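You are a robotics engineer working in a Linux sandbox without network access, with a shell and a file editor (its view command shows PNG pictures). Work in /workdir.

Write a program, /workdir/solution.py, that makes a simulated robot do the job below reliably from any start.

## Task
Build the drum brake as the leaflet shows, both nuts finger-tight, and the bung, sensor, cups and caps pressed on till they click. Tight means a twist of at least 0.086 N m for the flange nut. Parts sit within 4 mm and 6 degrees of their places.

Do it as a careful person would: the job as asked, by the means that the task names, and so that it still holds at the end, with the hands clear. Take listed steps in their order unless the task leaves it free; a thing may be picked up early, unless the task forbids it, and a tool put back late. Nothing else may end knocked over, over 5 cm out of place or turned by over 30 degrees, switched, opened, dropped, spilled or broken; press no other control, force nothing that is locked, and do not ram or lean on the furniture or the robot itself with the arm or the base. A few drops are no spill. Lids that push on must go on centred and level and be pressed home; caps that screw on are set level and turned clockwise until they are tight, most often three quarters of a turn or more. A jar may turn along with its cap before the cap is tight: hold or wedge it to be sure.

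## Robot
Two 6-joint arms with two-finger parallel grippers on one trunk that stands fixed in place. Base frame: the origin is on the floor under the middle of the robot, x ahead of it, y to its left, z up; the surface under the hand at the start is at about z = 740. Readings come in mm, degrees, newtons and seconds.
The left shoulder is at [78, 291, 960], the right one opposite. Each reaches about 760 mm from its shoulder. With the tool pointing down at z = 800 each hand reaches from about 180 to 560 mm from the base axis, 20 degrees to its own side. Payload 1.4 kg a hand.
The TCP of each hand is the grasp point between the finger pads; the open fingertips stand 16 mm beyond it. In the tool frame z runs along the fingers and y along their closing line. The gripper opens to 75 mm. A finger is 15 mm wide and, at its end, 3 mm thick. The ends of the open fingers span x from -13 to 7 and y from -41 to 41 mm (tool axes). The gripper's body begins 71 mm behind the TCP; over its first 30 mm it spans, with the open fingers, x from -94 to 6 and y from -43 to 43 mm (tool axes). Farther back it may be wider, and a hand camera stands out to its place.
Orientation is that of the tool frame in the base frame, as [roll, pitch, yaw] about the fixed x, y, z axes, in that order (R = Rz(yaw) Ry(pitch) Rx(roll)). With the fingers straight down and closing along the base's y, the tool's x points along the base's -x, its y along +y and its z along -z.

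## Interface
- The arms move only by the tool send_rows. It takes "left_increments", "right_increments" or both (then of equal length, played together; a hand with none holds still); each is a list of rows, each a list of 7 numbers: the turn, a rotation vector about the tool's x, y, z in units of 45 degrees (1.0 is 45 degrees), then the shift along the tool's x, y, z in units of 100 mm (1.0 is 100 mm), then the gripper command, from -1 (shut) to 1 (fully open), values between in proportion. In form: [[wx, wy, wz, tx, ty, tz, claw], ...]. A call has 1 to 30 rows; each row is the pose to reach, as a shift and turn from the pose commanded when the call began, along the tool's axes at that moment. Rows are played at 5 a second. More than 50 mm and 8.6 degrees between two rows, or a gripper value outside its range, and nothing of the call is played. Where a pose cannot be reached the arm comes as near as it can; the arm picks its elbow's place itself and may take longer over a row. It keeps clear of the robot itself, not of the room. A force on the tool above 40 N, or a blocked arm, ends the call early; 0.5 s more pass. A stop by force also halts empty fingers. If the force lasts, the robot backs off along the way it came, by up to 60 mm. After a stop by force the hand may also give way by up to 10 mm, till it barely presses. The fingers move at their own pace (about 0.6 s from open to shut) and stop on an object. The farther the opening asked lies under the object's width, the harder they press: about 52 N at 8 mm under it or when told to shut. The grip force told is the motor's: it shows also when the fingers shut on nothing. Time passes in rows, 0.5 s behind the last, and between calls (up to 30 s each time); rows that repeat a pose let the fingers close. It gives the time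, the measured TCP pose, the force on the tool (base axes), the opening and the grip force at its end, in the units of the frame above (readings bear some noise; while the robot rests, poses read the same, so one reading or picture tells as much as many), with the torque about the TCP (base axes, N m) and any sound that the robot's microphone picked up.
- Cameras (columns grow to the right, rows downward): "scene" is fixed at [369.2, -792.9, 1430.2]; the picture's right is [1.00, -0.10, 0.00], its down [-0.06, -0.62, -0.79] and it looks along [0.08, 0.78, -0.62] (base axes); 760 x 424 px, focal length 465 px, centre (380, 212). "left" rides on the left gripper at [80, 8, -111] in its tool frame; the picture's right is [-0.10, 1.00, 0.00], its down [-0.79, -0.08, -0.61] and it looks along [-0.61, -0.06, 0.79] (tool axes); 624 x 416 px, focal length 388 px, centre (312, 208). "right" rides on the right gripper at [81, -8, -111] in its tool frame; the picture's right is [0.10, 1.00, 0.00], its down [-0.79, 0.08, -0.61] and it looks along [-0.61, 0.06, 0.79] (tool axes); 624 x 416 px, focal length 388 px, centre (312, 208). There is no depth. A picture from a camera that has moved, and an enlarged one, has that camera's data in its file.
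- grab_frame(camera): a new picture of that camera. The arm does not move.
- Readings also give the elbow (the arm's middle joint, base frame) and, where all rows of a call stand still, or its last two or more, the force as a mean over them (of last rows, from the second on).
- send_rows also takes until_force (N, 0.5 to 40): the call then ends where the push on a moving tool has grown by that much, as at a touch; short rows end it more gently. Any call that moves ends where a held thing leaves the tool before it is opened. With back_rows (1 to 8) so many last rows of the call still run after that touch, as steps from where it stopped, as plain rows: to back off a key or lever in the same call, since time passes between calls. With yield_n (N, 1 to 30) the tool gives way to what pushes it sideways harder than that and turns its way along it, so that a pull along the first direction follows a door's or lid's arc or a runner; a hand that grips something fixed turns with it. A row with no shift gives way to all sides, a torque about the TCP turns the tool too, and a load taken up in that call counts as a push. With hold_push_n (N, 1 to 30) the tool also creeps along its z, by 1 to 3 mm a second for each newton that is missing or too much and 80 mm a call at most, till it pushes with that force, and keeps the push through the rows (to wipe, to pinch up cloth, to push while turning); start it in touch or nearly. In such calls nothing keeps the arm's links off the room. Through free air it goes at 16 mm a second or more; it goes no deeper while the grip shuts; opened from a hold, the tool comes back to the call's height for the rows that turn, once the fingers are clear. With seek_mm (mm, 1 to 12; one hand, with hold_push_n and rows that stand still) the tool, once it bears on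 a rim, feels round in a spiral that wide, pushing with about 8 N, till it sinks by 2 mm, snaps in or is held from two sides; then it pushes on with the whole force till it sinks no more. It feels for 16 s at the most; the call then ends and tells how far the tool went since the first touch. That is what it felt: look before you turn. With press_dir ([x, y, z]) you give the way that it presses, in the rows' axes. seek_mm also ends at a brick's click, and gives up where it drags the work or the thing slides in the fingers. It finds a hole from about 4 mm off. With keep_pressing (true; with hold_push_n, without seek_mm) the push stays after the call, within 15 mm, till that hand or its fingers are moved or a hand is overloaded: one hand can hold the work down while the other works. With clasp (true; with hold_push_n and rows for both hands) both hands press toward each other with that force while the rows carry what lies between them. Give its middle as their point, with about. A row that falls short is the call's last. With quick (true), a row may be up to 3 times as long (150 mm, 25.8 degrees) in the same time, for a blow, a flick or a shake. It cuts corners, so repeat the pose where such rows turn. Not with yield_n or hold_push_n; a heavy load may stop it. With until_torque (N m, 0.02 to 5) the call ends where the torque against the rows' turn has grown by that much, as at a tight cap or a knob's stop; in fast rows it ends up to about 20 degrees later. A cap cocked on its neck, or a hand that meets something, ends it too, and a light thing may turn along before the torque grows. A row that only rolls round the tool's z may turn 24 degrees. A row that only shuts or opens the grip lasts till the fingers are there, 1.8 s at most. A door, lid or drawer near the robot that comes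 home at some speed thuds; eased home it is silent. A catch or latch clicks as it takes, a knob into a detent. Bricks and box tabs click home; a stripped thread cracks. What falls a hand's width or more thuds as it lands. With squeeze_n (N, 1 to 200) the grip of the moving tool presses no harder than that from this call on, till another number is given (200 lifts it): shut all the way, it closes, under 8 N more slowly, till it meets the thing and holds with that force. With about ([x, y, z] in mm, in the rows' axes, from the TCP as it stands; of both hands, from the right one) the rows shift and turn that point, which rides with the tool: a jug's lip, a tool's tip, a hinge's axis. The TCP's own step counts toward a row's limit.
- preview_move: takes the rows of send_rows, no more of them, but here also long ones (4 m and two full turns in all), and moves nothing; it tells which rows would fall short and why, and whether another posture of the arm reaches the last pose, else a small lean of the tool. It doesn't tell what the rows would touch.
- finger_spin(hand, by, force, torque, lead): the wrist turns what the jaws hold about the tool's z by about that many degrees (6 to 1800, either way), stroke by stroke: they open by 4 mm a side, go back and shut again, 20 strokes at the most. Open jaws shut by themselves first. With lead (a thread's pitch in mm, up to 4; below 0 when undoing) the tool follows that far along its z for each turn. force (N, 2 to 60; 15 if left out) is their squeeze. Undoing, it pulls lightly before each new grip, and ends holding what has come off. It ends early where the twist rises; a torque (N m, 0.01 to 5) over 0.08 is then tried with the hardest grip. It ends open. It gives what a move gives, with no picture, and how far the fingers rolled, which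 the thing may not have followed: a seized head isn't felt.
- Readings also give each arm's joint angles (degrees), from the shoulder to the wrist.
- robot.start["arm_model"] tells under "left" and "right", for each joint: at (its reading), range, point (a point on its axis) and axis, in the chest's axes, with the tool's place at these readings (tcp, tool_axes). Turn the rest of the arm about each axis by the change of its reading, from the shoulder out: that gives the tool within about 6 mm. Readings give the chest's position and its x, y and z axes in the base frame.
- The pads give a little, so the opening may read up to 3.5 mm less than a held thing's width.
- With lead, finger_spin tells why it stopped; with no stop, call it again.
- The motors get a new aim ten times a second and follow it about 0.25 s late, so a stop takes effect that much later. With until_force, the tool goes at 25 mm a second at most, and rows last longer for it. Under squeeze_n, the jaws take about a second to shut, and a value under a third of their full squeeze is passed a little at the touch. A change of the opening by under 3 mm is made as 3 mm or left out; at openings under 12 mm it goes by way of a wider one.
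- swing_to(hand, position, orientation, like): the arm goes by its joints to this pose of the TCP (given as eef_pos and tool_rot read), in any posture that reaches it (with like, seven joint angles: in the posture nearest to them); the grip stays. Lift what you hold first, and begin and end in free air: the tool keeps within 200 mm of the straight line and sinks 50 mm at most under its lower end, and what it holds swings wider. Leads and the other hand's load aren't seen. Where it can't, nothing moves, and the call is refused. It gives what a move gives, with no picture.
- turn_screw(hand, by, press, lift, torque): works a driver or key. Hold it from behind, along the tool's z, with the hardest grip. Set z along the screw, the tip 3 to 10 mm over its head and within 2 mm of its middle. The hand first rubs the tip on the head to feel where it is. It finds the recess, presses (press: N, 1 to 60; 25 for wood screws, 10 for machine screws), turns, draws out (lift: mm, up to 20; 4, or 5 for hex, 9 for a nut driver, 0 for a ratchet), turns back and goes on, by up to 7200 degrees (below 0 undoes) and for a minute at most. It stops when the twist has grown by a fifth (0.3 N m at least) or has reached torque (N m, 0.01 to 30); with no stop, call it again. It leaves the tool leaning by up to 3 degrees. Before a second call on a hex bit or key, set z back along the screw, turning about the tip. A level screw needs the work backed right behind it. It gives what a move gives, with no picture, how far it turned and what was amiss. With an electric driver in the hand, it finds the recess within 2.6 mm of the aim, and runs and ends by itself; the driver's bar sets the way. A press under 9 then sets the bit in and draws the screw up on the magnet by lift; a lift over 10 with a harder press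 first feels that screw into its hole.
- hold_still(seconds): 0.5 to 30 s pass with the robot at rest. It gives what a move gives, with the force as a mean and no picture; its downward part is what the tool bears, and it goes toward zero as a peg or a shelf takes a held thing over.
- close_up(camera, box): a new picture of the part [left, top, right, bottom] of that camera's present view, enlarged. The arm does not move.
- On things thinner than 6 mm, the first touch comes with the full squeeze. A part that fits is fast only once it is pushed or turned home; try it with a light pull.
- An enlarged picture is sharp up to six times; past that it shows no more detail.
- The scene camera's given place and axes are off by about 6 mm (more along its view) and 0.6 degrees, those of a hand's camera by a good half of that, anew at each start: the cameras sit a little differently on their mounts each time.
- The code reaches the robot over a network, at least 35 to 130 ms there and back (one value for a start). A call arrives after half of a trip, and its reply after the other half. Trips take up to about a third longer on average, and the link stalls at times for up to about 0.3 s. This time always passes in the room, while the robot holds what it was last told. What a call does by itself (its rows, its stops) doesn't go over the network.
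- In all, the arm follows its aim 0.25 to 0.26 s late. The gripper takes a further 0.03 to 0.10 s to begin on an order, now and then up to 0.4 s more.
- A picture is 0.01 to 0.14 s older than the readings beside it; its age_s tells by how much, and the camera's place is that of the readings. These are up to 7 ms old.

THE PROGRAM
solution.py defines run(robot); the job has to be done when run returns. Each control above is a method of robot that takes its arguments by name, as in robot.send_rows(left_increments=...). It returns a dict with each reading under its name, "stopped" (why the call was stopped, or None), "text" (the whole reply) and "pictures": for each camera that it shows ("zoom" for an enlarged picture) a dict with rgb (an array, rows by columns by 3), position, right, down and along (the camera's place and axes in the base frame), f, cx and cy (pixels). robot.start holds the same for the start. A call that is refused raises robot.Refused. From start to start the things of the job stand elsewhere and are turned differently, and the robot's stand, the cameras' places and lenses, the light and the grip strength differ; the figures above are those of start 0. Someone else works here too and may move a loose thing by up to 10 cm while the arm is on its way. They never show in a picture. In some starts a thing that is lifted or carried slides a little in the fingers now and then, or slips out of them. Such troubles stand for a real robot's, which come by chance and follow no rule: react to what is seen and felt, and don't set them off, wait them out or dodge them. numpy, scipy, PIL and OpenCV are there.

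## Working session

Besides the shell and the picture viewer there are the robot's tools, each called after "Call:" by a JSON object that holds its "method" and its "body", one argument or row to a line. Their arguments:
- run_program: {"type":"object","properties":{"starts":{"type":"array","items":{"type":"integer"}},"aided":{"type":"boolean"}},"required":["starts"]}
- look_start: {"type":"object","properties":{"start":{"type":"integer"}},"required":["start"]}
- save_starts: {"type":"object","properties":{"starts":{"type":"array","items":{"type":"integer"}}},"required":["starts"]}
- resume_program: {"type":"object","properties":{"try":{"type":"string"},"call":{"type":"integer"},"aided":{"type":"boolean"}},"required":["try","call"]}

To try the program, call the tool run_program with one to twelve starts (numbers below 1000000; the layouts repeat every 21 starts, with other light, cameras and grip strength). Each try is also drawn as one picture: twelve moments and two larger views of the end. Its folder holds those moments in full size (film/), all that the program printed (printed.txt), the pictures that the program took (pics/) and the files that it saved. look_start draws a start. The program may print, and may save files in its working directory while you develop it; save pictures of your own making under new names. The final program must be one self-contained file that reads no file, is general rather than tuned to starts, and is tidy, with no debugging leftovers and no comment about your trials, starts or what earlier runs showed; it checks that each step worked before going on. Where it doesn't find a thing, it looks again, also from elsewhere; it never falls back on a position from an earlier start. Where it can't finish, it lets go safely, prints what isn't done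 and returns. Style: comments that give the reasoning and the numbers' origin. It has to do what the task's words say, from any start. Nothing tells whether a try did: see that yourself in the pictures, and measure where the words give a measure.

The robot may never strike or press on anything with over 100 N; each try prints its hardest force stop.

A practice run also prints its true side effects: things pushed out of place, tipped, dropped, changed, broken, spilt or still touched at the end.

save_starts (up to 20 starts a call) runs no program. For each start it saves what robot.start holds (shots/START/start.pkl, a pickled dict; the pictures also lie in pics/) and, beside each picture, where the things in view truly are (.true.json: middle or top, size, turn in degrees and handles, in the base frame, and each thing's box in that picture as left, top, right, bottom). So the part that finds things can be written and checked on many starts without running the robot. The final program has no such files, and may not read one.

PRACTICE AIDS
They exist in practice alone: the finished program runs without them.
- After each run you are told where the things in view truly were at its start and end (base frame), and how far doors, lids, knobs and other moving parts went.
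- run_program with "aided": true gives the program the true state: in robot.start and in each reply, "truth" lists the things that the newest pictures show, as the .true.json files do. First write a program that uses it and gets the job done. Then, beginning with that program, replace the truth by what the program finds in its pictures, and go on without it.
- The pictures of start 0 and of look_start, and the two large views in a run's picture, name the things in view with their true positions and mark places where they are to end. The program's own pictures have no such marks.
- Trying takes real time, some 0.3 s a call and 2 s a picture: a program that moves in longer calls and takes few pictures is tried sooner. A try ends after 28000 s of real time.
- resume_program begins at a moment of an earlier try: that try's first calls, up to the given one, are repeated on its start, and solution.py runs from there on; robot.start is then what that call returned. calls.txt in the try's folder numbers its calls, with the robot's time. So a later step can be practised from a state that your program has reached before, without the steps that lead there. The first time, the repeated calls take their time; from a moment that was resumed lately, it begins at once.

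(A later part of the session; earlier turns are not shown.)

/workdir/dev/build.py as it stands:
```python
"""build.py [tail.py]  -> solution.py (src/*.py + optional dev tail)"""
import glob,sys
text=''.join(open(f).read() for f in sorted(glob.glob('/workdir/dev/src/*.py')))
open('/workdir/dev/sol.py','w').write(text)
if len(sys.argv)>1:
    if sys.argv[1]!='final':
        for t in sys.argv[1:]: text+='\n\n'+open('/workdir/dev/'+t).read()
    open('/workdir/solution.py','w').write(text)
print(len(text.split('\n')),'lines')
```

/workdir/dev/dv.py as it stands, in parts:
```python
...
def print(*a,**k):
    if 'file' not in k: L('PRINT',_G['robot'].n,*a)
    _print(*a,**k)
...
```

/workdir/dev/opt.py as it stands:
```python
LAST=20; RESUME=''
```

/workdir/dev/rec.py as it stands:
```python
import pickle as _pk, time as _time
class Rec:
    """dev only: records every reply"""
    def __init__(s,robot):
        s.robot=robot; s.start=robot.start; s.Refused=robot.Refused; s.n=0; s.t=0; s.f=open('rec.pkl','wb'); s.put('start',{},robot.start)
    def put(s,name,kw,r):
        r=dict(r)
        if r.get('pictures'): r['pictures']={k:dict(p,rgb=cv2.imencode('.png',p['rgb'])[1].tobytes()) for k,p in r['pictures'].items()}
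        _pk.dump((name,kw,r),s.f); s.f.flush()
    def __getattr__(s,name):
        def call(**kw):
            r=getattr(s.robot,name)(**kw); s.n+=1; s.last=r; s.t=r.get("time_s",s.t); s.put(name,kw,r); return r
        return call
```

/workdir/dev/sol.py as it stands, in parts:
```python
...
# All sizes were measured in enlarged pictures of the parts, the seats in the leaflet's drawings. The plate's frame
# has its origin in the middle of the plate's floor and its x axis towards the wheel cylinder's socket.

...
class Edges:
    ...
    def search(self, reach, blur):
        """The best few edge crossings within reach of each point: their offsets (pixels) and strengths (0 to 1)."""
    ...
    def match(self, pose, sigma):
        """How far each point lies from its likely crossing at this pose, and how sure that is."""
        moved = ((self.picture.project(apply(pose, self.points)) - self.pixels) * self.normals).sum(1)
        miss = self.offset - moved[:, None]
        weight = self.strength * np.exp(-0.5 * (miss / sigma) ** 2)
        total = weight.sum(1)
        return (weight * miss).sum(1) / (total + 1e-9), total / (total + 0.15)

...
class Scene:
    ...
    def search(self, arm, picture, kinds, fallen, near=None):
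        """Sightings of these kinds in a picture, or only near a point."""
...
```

View /workdir/v/a.png

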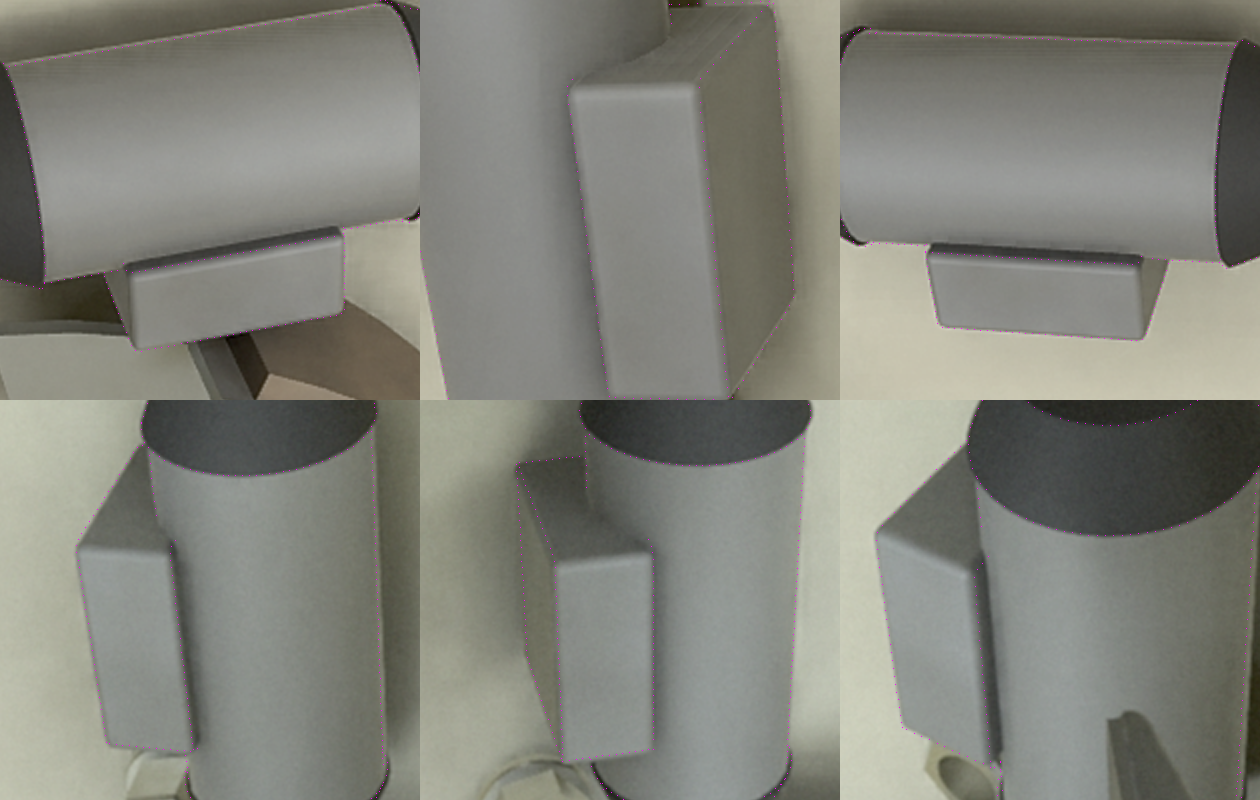

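```bash
cd /workdir/runs; python3 - <<'E'
import re,glob,numpy as np
rows=[]
for f in sorted(glob.glob('04[146]_*/log.txt')+glob.glob('03[56]_*/log.txt')):
    held=False; kind=None; n=0
    for l in open(f):
        m=re.search(r' w(\d+\.\d)',l)
        if l.startswith('plan '): kind=l[5:15].split(' [')[0]; held=False; w0=float(re.search(r' w(\d+) ',l)[1]) if ' w' in l and 'NONE' not in l else None; n=0
        elif m and re.match(r'\d+ ',l) and kind and w0:
            w=float(m[1])
            if ' send ' in l and abs(w-w0)<2.5 and n==0: held=True; n=1
            elif abs(w-w0)>3: held=False
        elif held and l.strip().startswith('see '+kind[:8]):
            n+=1
            mm=re.search(r'moved \[(.*)\]',l)
            if mm and n>2:
                v=np.array(mm[1].split(),float)
                if np.abs(v[:3]).max()>2.3 or np.abs(v[3:]).max()>5: rows.append((f[:11],kind,n,v))
for r in rows: print(*r[:3],r[3])
E
```

```text
035_start13 pivot cap  6 [-1.5 -0.   9.2  7.  24.   0.2]
035_start16 hold-down  6 [ 0.7 -2.2 -1.9 -1.  -6.8 -0.7]
035_start16 hold-down  7 [-1.1  6.2  3.8  1.4 -1.5  0.6]
035_start18 hold-down  8 [-1.1 -0.1 -0.5  6.1 -0.7 -0.3]
035_start18 red spring 7 [ 5.6 -1.1 -4.1 -3.2  4.6 -5.8]
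035_start18 pivot cap  6 [ 2.   1.3  7.7 -2.8 24.7 -0.5]
035_start19 strut 5 [-1.2 -0.1  0.9  5.8 -2.3  2.5]
035_start19 strut 6 [ 1.8 -1.  -4.9  1.7  0.4 -0.3]
035_start19 pivot cap  6 [ 0.1  0.6  6.8  6.1 23.6  0.8]
035_start2/ pivot cap  6 [ 3.3 -2.3  4.7  6.7 20.7  0.2]
035_start3/ trailing s 3 [-2.4 -0.3 -3.3  0.1  2.4 -0.3]
035_start3/ pivot cap  6 [ 5.6 -3.8  2.1  6.6 19.1  0.5]
036_start27 pivot cap  7 [ 3.4  0.7  4.9  5.9 18.5  0.3]
036_start29 hold-down  5 [ 0.3  2.9 -2.6  0.2  2.2 -0.2]
036_start29 pivot cap  6 [ 0.8 -1.8  5.1  5.7 17.5  0.2]
036_start32 strut 6 [ 0.8 -0.5 -4.2  2.2  2.3  0.1]
036_start32 pivot cap  6 [ 3.2  2.5  6.7 -6.8 28.8  0.3]
036_start32 pivot cap  8 [ 2.8  0.2  4.8  6.1 19.   0.8]
036_start33 hold-down  6 [-0.2 -0.2  0.4 -2.1 -7.3 -0.3]
036_start33 handbrake  3 [ 2.1 -5.5 -0.4  2.9  0.7 16.8]
036_start33 pivot cap  6 [-0.9  0.6  8.7  6.5 19.4 -0.1]
041_start22 pivot cap  6 [ 1.  -1.3  6.5  4.8 20.6  0.4]
041_start29 hold-down  4 [-0.6  4.3 -3.8 -1.3  1.9  1.9]
041_start29 pivot cap  6 [ 4.9 -2.9  0.9  7.  24.7  0.2]
041_start33 wheel cyli 7 [2.  0.  0.4 0.2 5.6 0.1]
041_start35 hold-down  6 [-0.9  0.9 -1.   5.6 -1.1  0.4]
041_start35 handbrake  8 [ 0.  -0.4  1.8  6.5  5.4  1.2]
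041_start35 handbrake  9 [-0.2 -0.6  1.4  5.9  5.1  1.5]
041_start35 red spring 6 [-1.4 -2.8 -0.   1.2 -5.   3.8]
044_start21 hold-down  7 [-0.3  2.8 -0.3  1.4 -3.2  0.4]
044_start21 hold-down  8 [ 1.  -0.5 -0.3 -3.   0.8  7. ]
044_start21 handbrake  8 [-0.1  0.6  1.6 -4.4  6.2 -1.8]
044_start21 handbrake  9 [-0.7  0.2  2.1 -4.7  6.4 -1.6]
044_start21 pivot cap  6 [-2.9  2.2 10.   9.5 -2.2  1.8]
044_start33 wheel cyli 4 [ 1.9 -0.2  0.2  0.1  5.2  0.1]
044_start33 pivot cap  6 [ 4.9  2.5  4.4 -6.4 21.2  1. ]
044_start33 pivot cap  6 [ 3.9 -3.1  2.1  4.5 20.5  0. ]
044_start38 red spring 6 [-1.5 -3.   0.1  0.1 -3.5  1.7]
044_start38 red spring 7 [ 3.7 -0.9 -2.   2.3  4.9  2.7]
044_start38 pivot cap  6 [ 1.8 -2.4  4.2  3.8 12.9 -0. ]
044_start39 pivot cap  6 [ 2.1  1.1  7.8 -6.  29.5 -1.1]
044_start39 pivot cap  7 [ 4.2 -0.1  3.7  8.3 20.  -0.7]
044_start39 pivot cap  8 [ -2.   -3.3  -4.1  -8.  -19.8  -0.4]
044_start39 pivot cap  12 [ 0.2 -1.9  5.9  6.6 20.   0.6]
044_start40 pawl 5 [ 1.1 -0.4  0.4 -2.8 -6.2  1.5]
044_start40 pawl 7 [ 1.2 -0.7  0.2 -3.7 -5.8  0.7]
044_start40 pivot cap  8 [ 4.8  3.3  3.1 -6.9 24.4 -0.5]
044_start44 pivot cap  6 [ 0.7  1.7  9.   4.1 23.  -0. ]
044_start45 pivot cap  5 [-0.5  1.4  7.5 -6.8 21.3  0.1]
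044_start45 pivot cap  6 [ -5.9  -3.6  -6.    7.5 -12.8   7.4]
044_start45 pivot cap  5 [ 4.7 -2.1  2.   6.8 22.3 -0.3]
044_start45 pivot cap  6 [ -2.1  -1.   -5.5  -6.3 -22.2  -5.5]
044_start45 pivot cap  7 [ 0.2 -0.2  6.4  5.3 20.  -0.9]
044_start45 pivot cap  8 [  2.9  -4.   -3.6  -3.2 -20.  -11.6]
044_start48 pivot cap  6 [ 1.5 -2.   4.4  4.3 13.3 -0.4]
046_start46 pivot cap  8 [ 3.7 -1.8  3.1  6.1 16.2  4.6]
046_start50 pivot cap  6 [-0.   0.4  8.1  6.2 19.9  0.9]
046_start58 strut 3 [ 0.8  2.5 -3.2  0.4  0.2 -0. ]
```

```bash
cd /workdir/runs; for s in 50 21 44; do echo "#### $s"; grep -E "^(DROP|NOT|PRINT|CONFIRM|CLOSER|   TRUTH|WAY|plan)" 047_start$s/log.txt | awk '/^plan wheel/{w=1} w' | sed 's/wheel cylinder//; s/array//g; s/  */ /g' | cut -c1-125 | head -44; done
```

```text
#### 50
plan [398.4 200.9 740.0] 151 0 left cost 3.4 lean 22 w26 in 0 out 0 (([ 5.1, -21.2, 59.7]), ([ 19.2, -10.4, 108.4])) (46, 46)
DROP 3 18
PRINT 57 : a move was refused: row 1 steps farther than a row can; nothing moved
CLOSER [403.7 200.2 757.4] 10 0.68 -> [406.6 199.4 756.8] 0 0.62
CONFIRM True [405.7 198.5 756.7] 94 0
 TRUTH [405.0, 202.0, 757.0] 4.0 0
plan [405.8 198.6 739.9] 94 0 left cost 3.2 lean 22 w26 in 0 out 0 (([-13.2, -17.2, 7.1]), ([ 19.2, -10.4, 108.4])) (34, 46) 
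DROP 15 26
PRINT 80 : it has slipped out of the fingers
CLOSER [463.7 95.4 782.0] 8 0.56 -> [464.1 94.4 781.5] 10 0.52
CONFIRM True [463.5 95.8 781.4] 62 12
 TRUTH [463.0, 94.0, 787.0] -27.0 126
plan [461.9 98.8 764.9] 62 12 left cost 5.8 lean 25 w26 in 0 out 0 (([ 5.7, -13.1, -1.3]), ([25.4, 0.4, 53.7])) (46, 46) RELA
PRINT 98 : the fingers didn't get hold of it
CLOSER [464.8 98.5 782.8] 9 0.62 -> [465.7 97.8 781.1] 10 0.55
CONFIRM True [465.3 97.7 781.3] 64 10
 TRUTH [465.0, 97.0, 787.0] -27.0 119
plan [462.3 97.8 764.7] 64 10 left cost 5.7 lean 39 w26 in 0 out 0 (([ 25.9, -18.8, 4.3]), ([31.6, 23.5, 57.5])) (34, 46) REL
PRINT 118 : the fingers didn't get hold of it
CLOSER [463.5 96.7 785.8] 11 0.58 -> [467.1 95.9 780.9] 9 0.59
CONFIRM True [465.8 94.2 780.9] 71 21
 TRUTH [465.0, 94.0, 785.0] -22.0 83
plan [461.4 90.2 765.3] 71 21 left cost 5.5 lean 20 w26 in 0 out 0 (([-9.5, 0.3, 4.5]), ([ 10.8, 16.9, -33.2])) (46, 46) RELA
PRINT 136 : the fingers didn't get hold of it
CLOSER [465.7 97.6 782.7] 10 0.55 -> [467.2 97.5 781.1] 9 0.58
CONFIRM True [466.2 97.2 780.8] 69 10
 TRUTH [466.0, 96.0, 785.0] -20.0 83
plan [464.1 99.4 764.3] 69 10 left cost 6.2 lean 23 w26 in 0 out 0 (([ 3.1, -15.3, 3.4]), ([23.0, -3.4, 52.4])) (42, 46) RELA
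PRINT 154 : the fingers didn't get hold of it
CLOSER [467.9 99.3 780.5] 9 0.57 -> [467.6 98.0 780.7] 10 0.53
CONFIRM True [467.2 99.7 781.1] 68 15
 TRUTH [467.0, 98.0, 785.0] -21.0 83
plan [465.7 103.6 764.8] 68 15 left cost 5.3 lean 20 w26 in 0 out 0 (([9.2, 9.0, 6.2]), ([ 12.7, -15.8, -41.6])) (34, 46) REL
PRINT 170 : something is in the fingers' way
CLOSER [469.0 96.0 785.9] 3 0.67 -> [470.0 95.3 784.5] 3 0.68
CONFIRM True [469.6 95.2 784.3] 65 1
 TRUTH [470.0, 97.0, 785.0] -25.0 1
plan [469.3 95.2 767.5] 65 1 left cost 5.9 lean 50 w26 in 0 out 0 (([ 47.4, -13.2, 8.8]), ([36.9, 36.1, 58.0])) (46, 46) RELA
plan [ 343.2 -102.5 740.2] 90 0 left cost 3.5 lean 19 w26 in 0 out 0 (([ 1.8, -18.9, 43.5]), ([ 18.1, -6.3, 109.5])) (46, 46)
DROP 4 21
PRINT 204 : it has slipped out of the fingers
CLOSER [ 336.8 -292.1 759.3] 12 0.41 -> [ 338.9 -300.2 753.5] 90 0.44
CONFIRM True [ 338.7 -300.0 753.8] 70 88
 TRUTH [339.0, -300.0, 753.0] -3.0 88
#### 21
plan [451.1 299.1 740.0] 176 0 left cost 4.5 lean 23 w26 in 0 out 0 (([ 15.4, -17.5, 72.2]), ([ 22.8, -4.5, 109.3])) (46, 46)
DROP 12 21
PRINT 65 : a move was refused: row 1 steps farther than a row can; nothing moved
CLOSER [527.1 290.8 752.0] 99 0.71 -> [528.0 290.2 753.5] 99 0.53
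CONFIRM True [527.2 290.3 753.0] -16 98
 TRUTH [526.0, 295.0, 753.0] -106.0 88
plan [543.1 285.7 755.4] -16 98 NONE None 
WAY OUT ('left cost 8.6 to', ([314.3, 40.0, 743.9]), 'lean 20 sink 3.5')
CLOSER [324.5 40.2 758.5] 10 0.58 -> [325.1 38.1 756.8] 0 0.57
CONFIRM True [326.4 38.7 756.9] 22 0
 TRUTH [327.0, 42.0, 757.0] 112.0 0
plan [326.4 38.7 740.1] 22 0 left cost 4.4 lean 21 w26 in 0 out 0 (([-16.6, -14.0, -30.4]), ([ 21.5, -0.2, 110.5])) (46, 46) 
DROP 25 33
PRINT 110 : it has slipped out of the fingers
CLOSER [495.1 -16.4 781.7] 86 0.65 -> [497.0 -15.6 781.7] 87 0.57
CONFIRM True [495.7 -16.3 781.1] -146 90
 TRUTH [499.0, -14.0, 781.0] -140.0 88
plan [484.8 -3.5 781.1] -146 90 NONE None 
WAY OUT ('right cost 7.5 to', ([314.3, 40.0, 743.9]), 'lean 20 sink 6.0')
CLOSER [341.4 38.0 756.8] 13 0.55 -> [339.4 33.6 753.4] 88 0.45
CONFIRM True [339.1 35.0 754.4] -15 88
 TRUTH [343.0, 38.0, 753.0] -90.0 88
plan [322.3 35.1 754.0] -15 88 NONE None 
WAY OUT ('left cost 3.2 to', ([314.3, 40.0, 743.9]), 'lean 20 sink 6.0')
CLOSER [329.1 43.4 758.5] 10 0.57 -> [330.4 42.0 756.8] 0 0.59
CONFIRM True [330.3 41.9 756.9] 30 0
 TRUTH [333.0, 45.0, 757.0] -60.0 0
plan [330.3 41.8 740.1] 30 0 left cost 4.4 lean 21 w26 in 0 out 0 (([-15.2, -15.7, -24.9]), ([ 21.4, -0.2, 110.5])) (46, 46) 
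PRINT 174 : it has slipped out of the fingers
CLOSER [331.0 36.3 756.8] 0 0.57 -> [332.1 35.0 756.8] 0 0.58
CONFIRM True [332.5 35.4 756.8] 30 0
 TRUTH [335.0, 38.0, 757.0] -59.0 0
plan [332.4 35.3 740.0] 30 0 left cost 4.4 lean 21 w26 in 0 out 0 (([-15.0, -15.9, -24.1]), ([ 21.4, -0.2, 110.4])) (46, 46) 
DROP 15 32
PRINT 196 : it has slipped out of the fingers
CLOSER [335.7 18.4 754.4] 90 0.59 -> [336.1 14.5 756.8] 0 0.38
CONFIRM True [333.2 13.1 756.0] 57 0
 TRUTH [340.0, 19.0, 753.0] -33.0 88
plan [333.2 13.2 739.2] 57 0 left cost 5.8 lean 3 w26 in 0 out 0 (([ 0.6, -2.8, 11.0]), ([ 1.4, -2.7, 27.7])) (46, 46) RELAY 
PRINT 213 : the fingers didn't get hold of it
CLOSER [334.1 13.2 754.1] 93 0.49 -> [332.3 10.3 756.8] 0 0.42
CONFIRM True [331.5 9.9 756.3] 57 0
 TRUTH [339.0, 17.0, 753.0] -33.0 88
plan [331.5 9.9 739.5] 57 0 left cost 5.8 lean 20 w26 in 0 out 0 (([20.2, 1.8, 13.5]), ([18.4, 8.4, 32.4])) (46, 46) RELAY [3
#### 44
plan [342.0 218.0 740.0] 158 0 left cost 3.2 lean 22 w26 in 0 out 0 (([ 6.7, -20.8, 64.1]), ([ 19.2, -10.4, 108.6])) (46, 46)
DROP 9 17
PRINT 62 : it has slipped out of the fingers
CLOSER [455.6 141.9 753.1] 92 0.58 -> [456.5 140.4 753.2] 87 0.42
CONFIRM True [455.9 140.7 755.1] 110 94
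 TRUTH [456.0, 147.0, 753.0] -149.0 88
plan [447.2 155.0 756.2] 110 94 NONE None 
WAY OUT leading shoe ('left cost 0.1 to', ([402.7, 227.4, 740.0]), 'lean 0 sink 7.0')
plan [447.5 155.2 755.8] 111 94 NONE None 
WAY OUT leading shoe ('left cost 0.0 to', ([402.7, 227.4, 740.0]), 'lean 0 sink 7.0')
plan [447.5 155.3 755.8] 111 94 NONE None 
WAY OUT leading shoe ('left cost 0.0 to', ([402.7, 227.4, 740.0]), 'lean 0 sink 7.0')
plan [447.4 155.4 755.8] 111 94 NONE None 
WAY OUT leading shoe ('left cost 0.0 to', ([402.7, 227.4, 740.0]), 'lean 0 sink 7.0')
plan [447.4 155.5 755.7] 111 94 NONE None 
WAY OUT leading shoe ('left cost 0.0 to', ([402.7, 227.4, 740.0]), 'lean 0 sink 7.0')
plan [447.4 155.6 755.7] 111 94 NONE None 
WAY OUT leading shoe ('left cost 0.0 to', ([402.7, 227.4, 740.0]), 'lean 0 sink 7.0')
plan [447.4 155.7 755.7] 111 94 NONE None 
WAY OUT leading shoe ('left cost 0.0 to', ([402.7, 227.4, 740.0]), 'lean 0 sink 7.0')
plan [447.4 155.8 755.7] 111 94 NONE None 
WAY OUT leading shoe ('left cost 0.0 to', ([402.7, 227.4, 740.0]), 'lean 0 sink 7.0')
plan [447.4 155.9 755.7] 111 94 NONE None 
WAY OUT leading shoe ('left cost 0.0 to', ([402.7, 227.4, 740.0]), 'lean 0 sink 7.0')
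plan [447.3 155.9 755.7] 111 94 NONE None 
WAY OUT leading shoe ('left cost 0.0 to', ([402.7, 227.4, 740.0]), 'lean 0 sink 7.0')
plan [447.3 156.0 755.7] 111 94 NONE None 
WAY OUT leading shoe ('left cost 0.0 to', ([402.7, 227.4, 740.0]), 'lean 0 sink 7.0')
plan [447.4 156.1 755.7] 111 94 NONE None 
WAY OUT leading shoe ('left cost 0.0 to', ([402.7, 227.4, 740.0]), 'lean 0 sink 7.0')
plan [447.4 156.1 755.7] 111 94 NONE None 
WAY OUT leading shoe ('left cost 0.0 to', ([402.7, 227.4, 740.0]), 'lean 0 sink 7.0')
plan [447.3 156.1 755.7] 111 94 NONE None 
WAY OUT leading shoe ('left cost 0.0 to', ([402.7, 227.4, 740.0]), 'lean 0 sink 7.0')
plan [447.3 156.2 755.7] 111 94 NONE None 
WAY OUT leading shoe ('left cost 0.0 to', ([402.7, 227.4, 740.0]), 'lean 0 sink 7.0')
PRINT 303 Stopped: the couldn't be fitted.
PRINT 304 Not fitted: .
```

```bash
cd /workdir/dev; ls; wc -l src/*; cat mk.sh; cat ed.py
```

```text
ba0.py
build.py
c6.py
chk.py
ck.py
cp1.py
cv.py
d1.py
d2.py
d3.py
d4.py
d5.py
d6.py
d7.py
d8.py
d9.py
dcfg.py
drop.py
ds.py
dtail.py
dv.py
e1.py
e2.py
e3.py
e4.py
e5.py
e6.py
ed.py
em.py
em2.py
em3.py
f1.py
f2.py
fitdev.py
fnd.py
fp.py
g1.py
g2.py
geo.py
gr.py
h1.py
h2.py
h3.py
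h4.py
h5.py
j1.py
j2.py
j3.py
j4.py
j5.py
k1.py
k2.py
k3.py
k4.py
k5.py
l1.py
lg.py
m_fix.py
m_shoe.py
m_shoe2.py
m_small.py
m_spr.py
m_tray.py
mk.sh
mv1.py
mv2.py
mv3.py
mv4.py
mv5.py
opt.py
ov.py
p1.py
p2.py
p3.py
p4.py
p5.py
p6.py
p7.py
p8.py
plt.py
pm.py
pq.py
pq2.py
q1.py
q2.py
q3.py
q4.py
q5.py
rec.py
replay.py
rj.py
rk.py
rm.py
rp.py
rr.py
rs.py
s1.py
sol.py
src
src_bak30
src_bak32
src_bak35
src_bak36
src_bak41
src_bak44
st.py
st2.py
st3.py
sv.py
sw.py
t.py
t1.py
t2.py
t3.py
t4.py
t5.py
t6.py
u.py
w1.py
w2.py
w3.py
w4.py
x1.py
x2.py
x3.py
xlib.py
z1.py
   223 src/10_geo.py
   238 src/20_parts.py
   290 src/30_vision.py
   367 src/40_arm.py
   249 src/50_scene.py
   172 src/55_find.py
   263 src/60_plan.py
   417 src/70_job.py
  2219 total
#!/bin/bash
# mk.sh LAST [RESUME_FILE]
cd /workdir/dev; echo "LAST=$1; RESUME='$2'" > opt.py; python3 build.py rec.py opt.py dv.py $3; python3 -m pyflakes ../solution.py 2>/dev/null | head
def sub(f,a,b,n=1):
    s=open(f).read(); assert s.count(a)>=1,(f,a)
    assert n!=1 or s.count(a)==1,(f,a,s.count(a))
    open(f,'w').write(s.replace(a,b))
def span(f,a,b,new):
    s=open(f).read(); i=s.index(a); j=s.index(b,i) if b else len(s); open(f,'w').write(s[:i]+new+s[j:])
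G,K,V,A,S,P,J=['/workdir/dev/src/'+x+'.py' for x in('10_geo','20_parts','30_vision','40_arm','50_scene','60_plan','70_job')]
```

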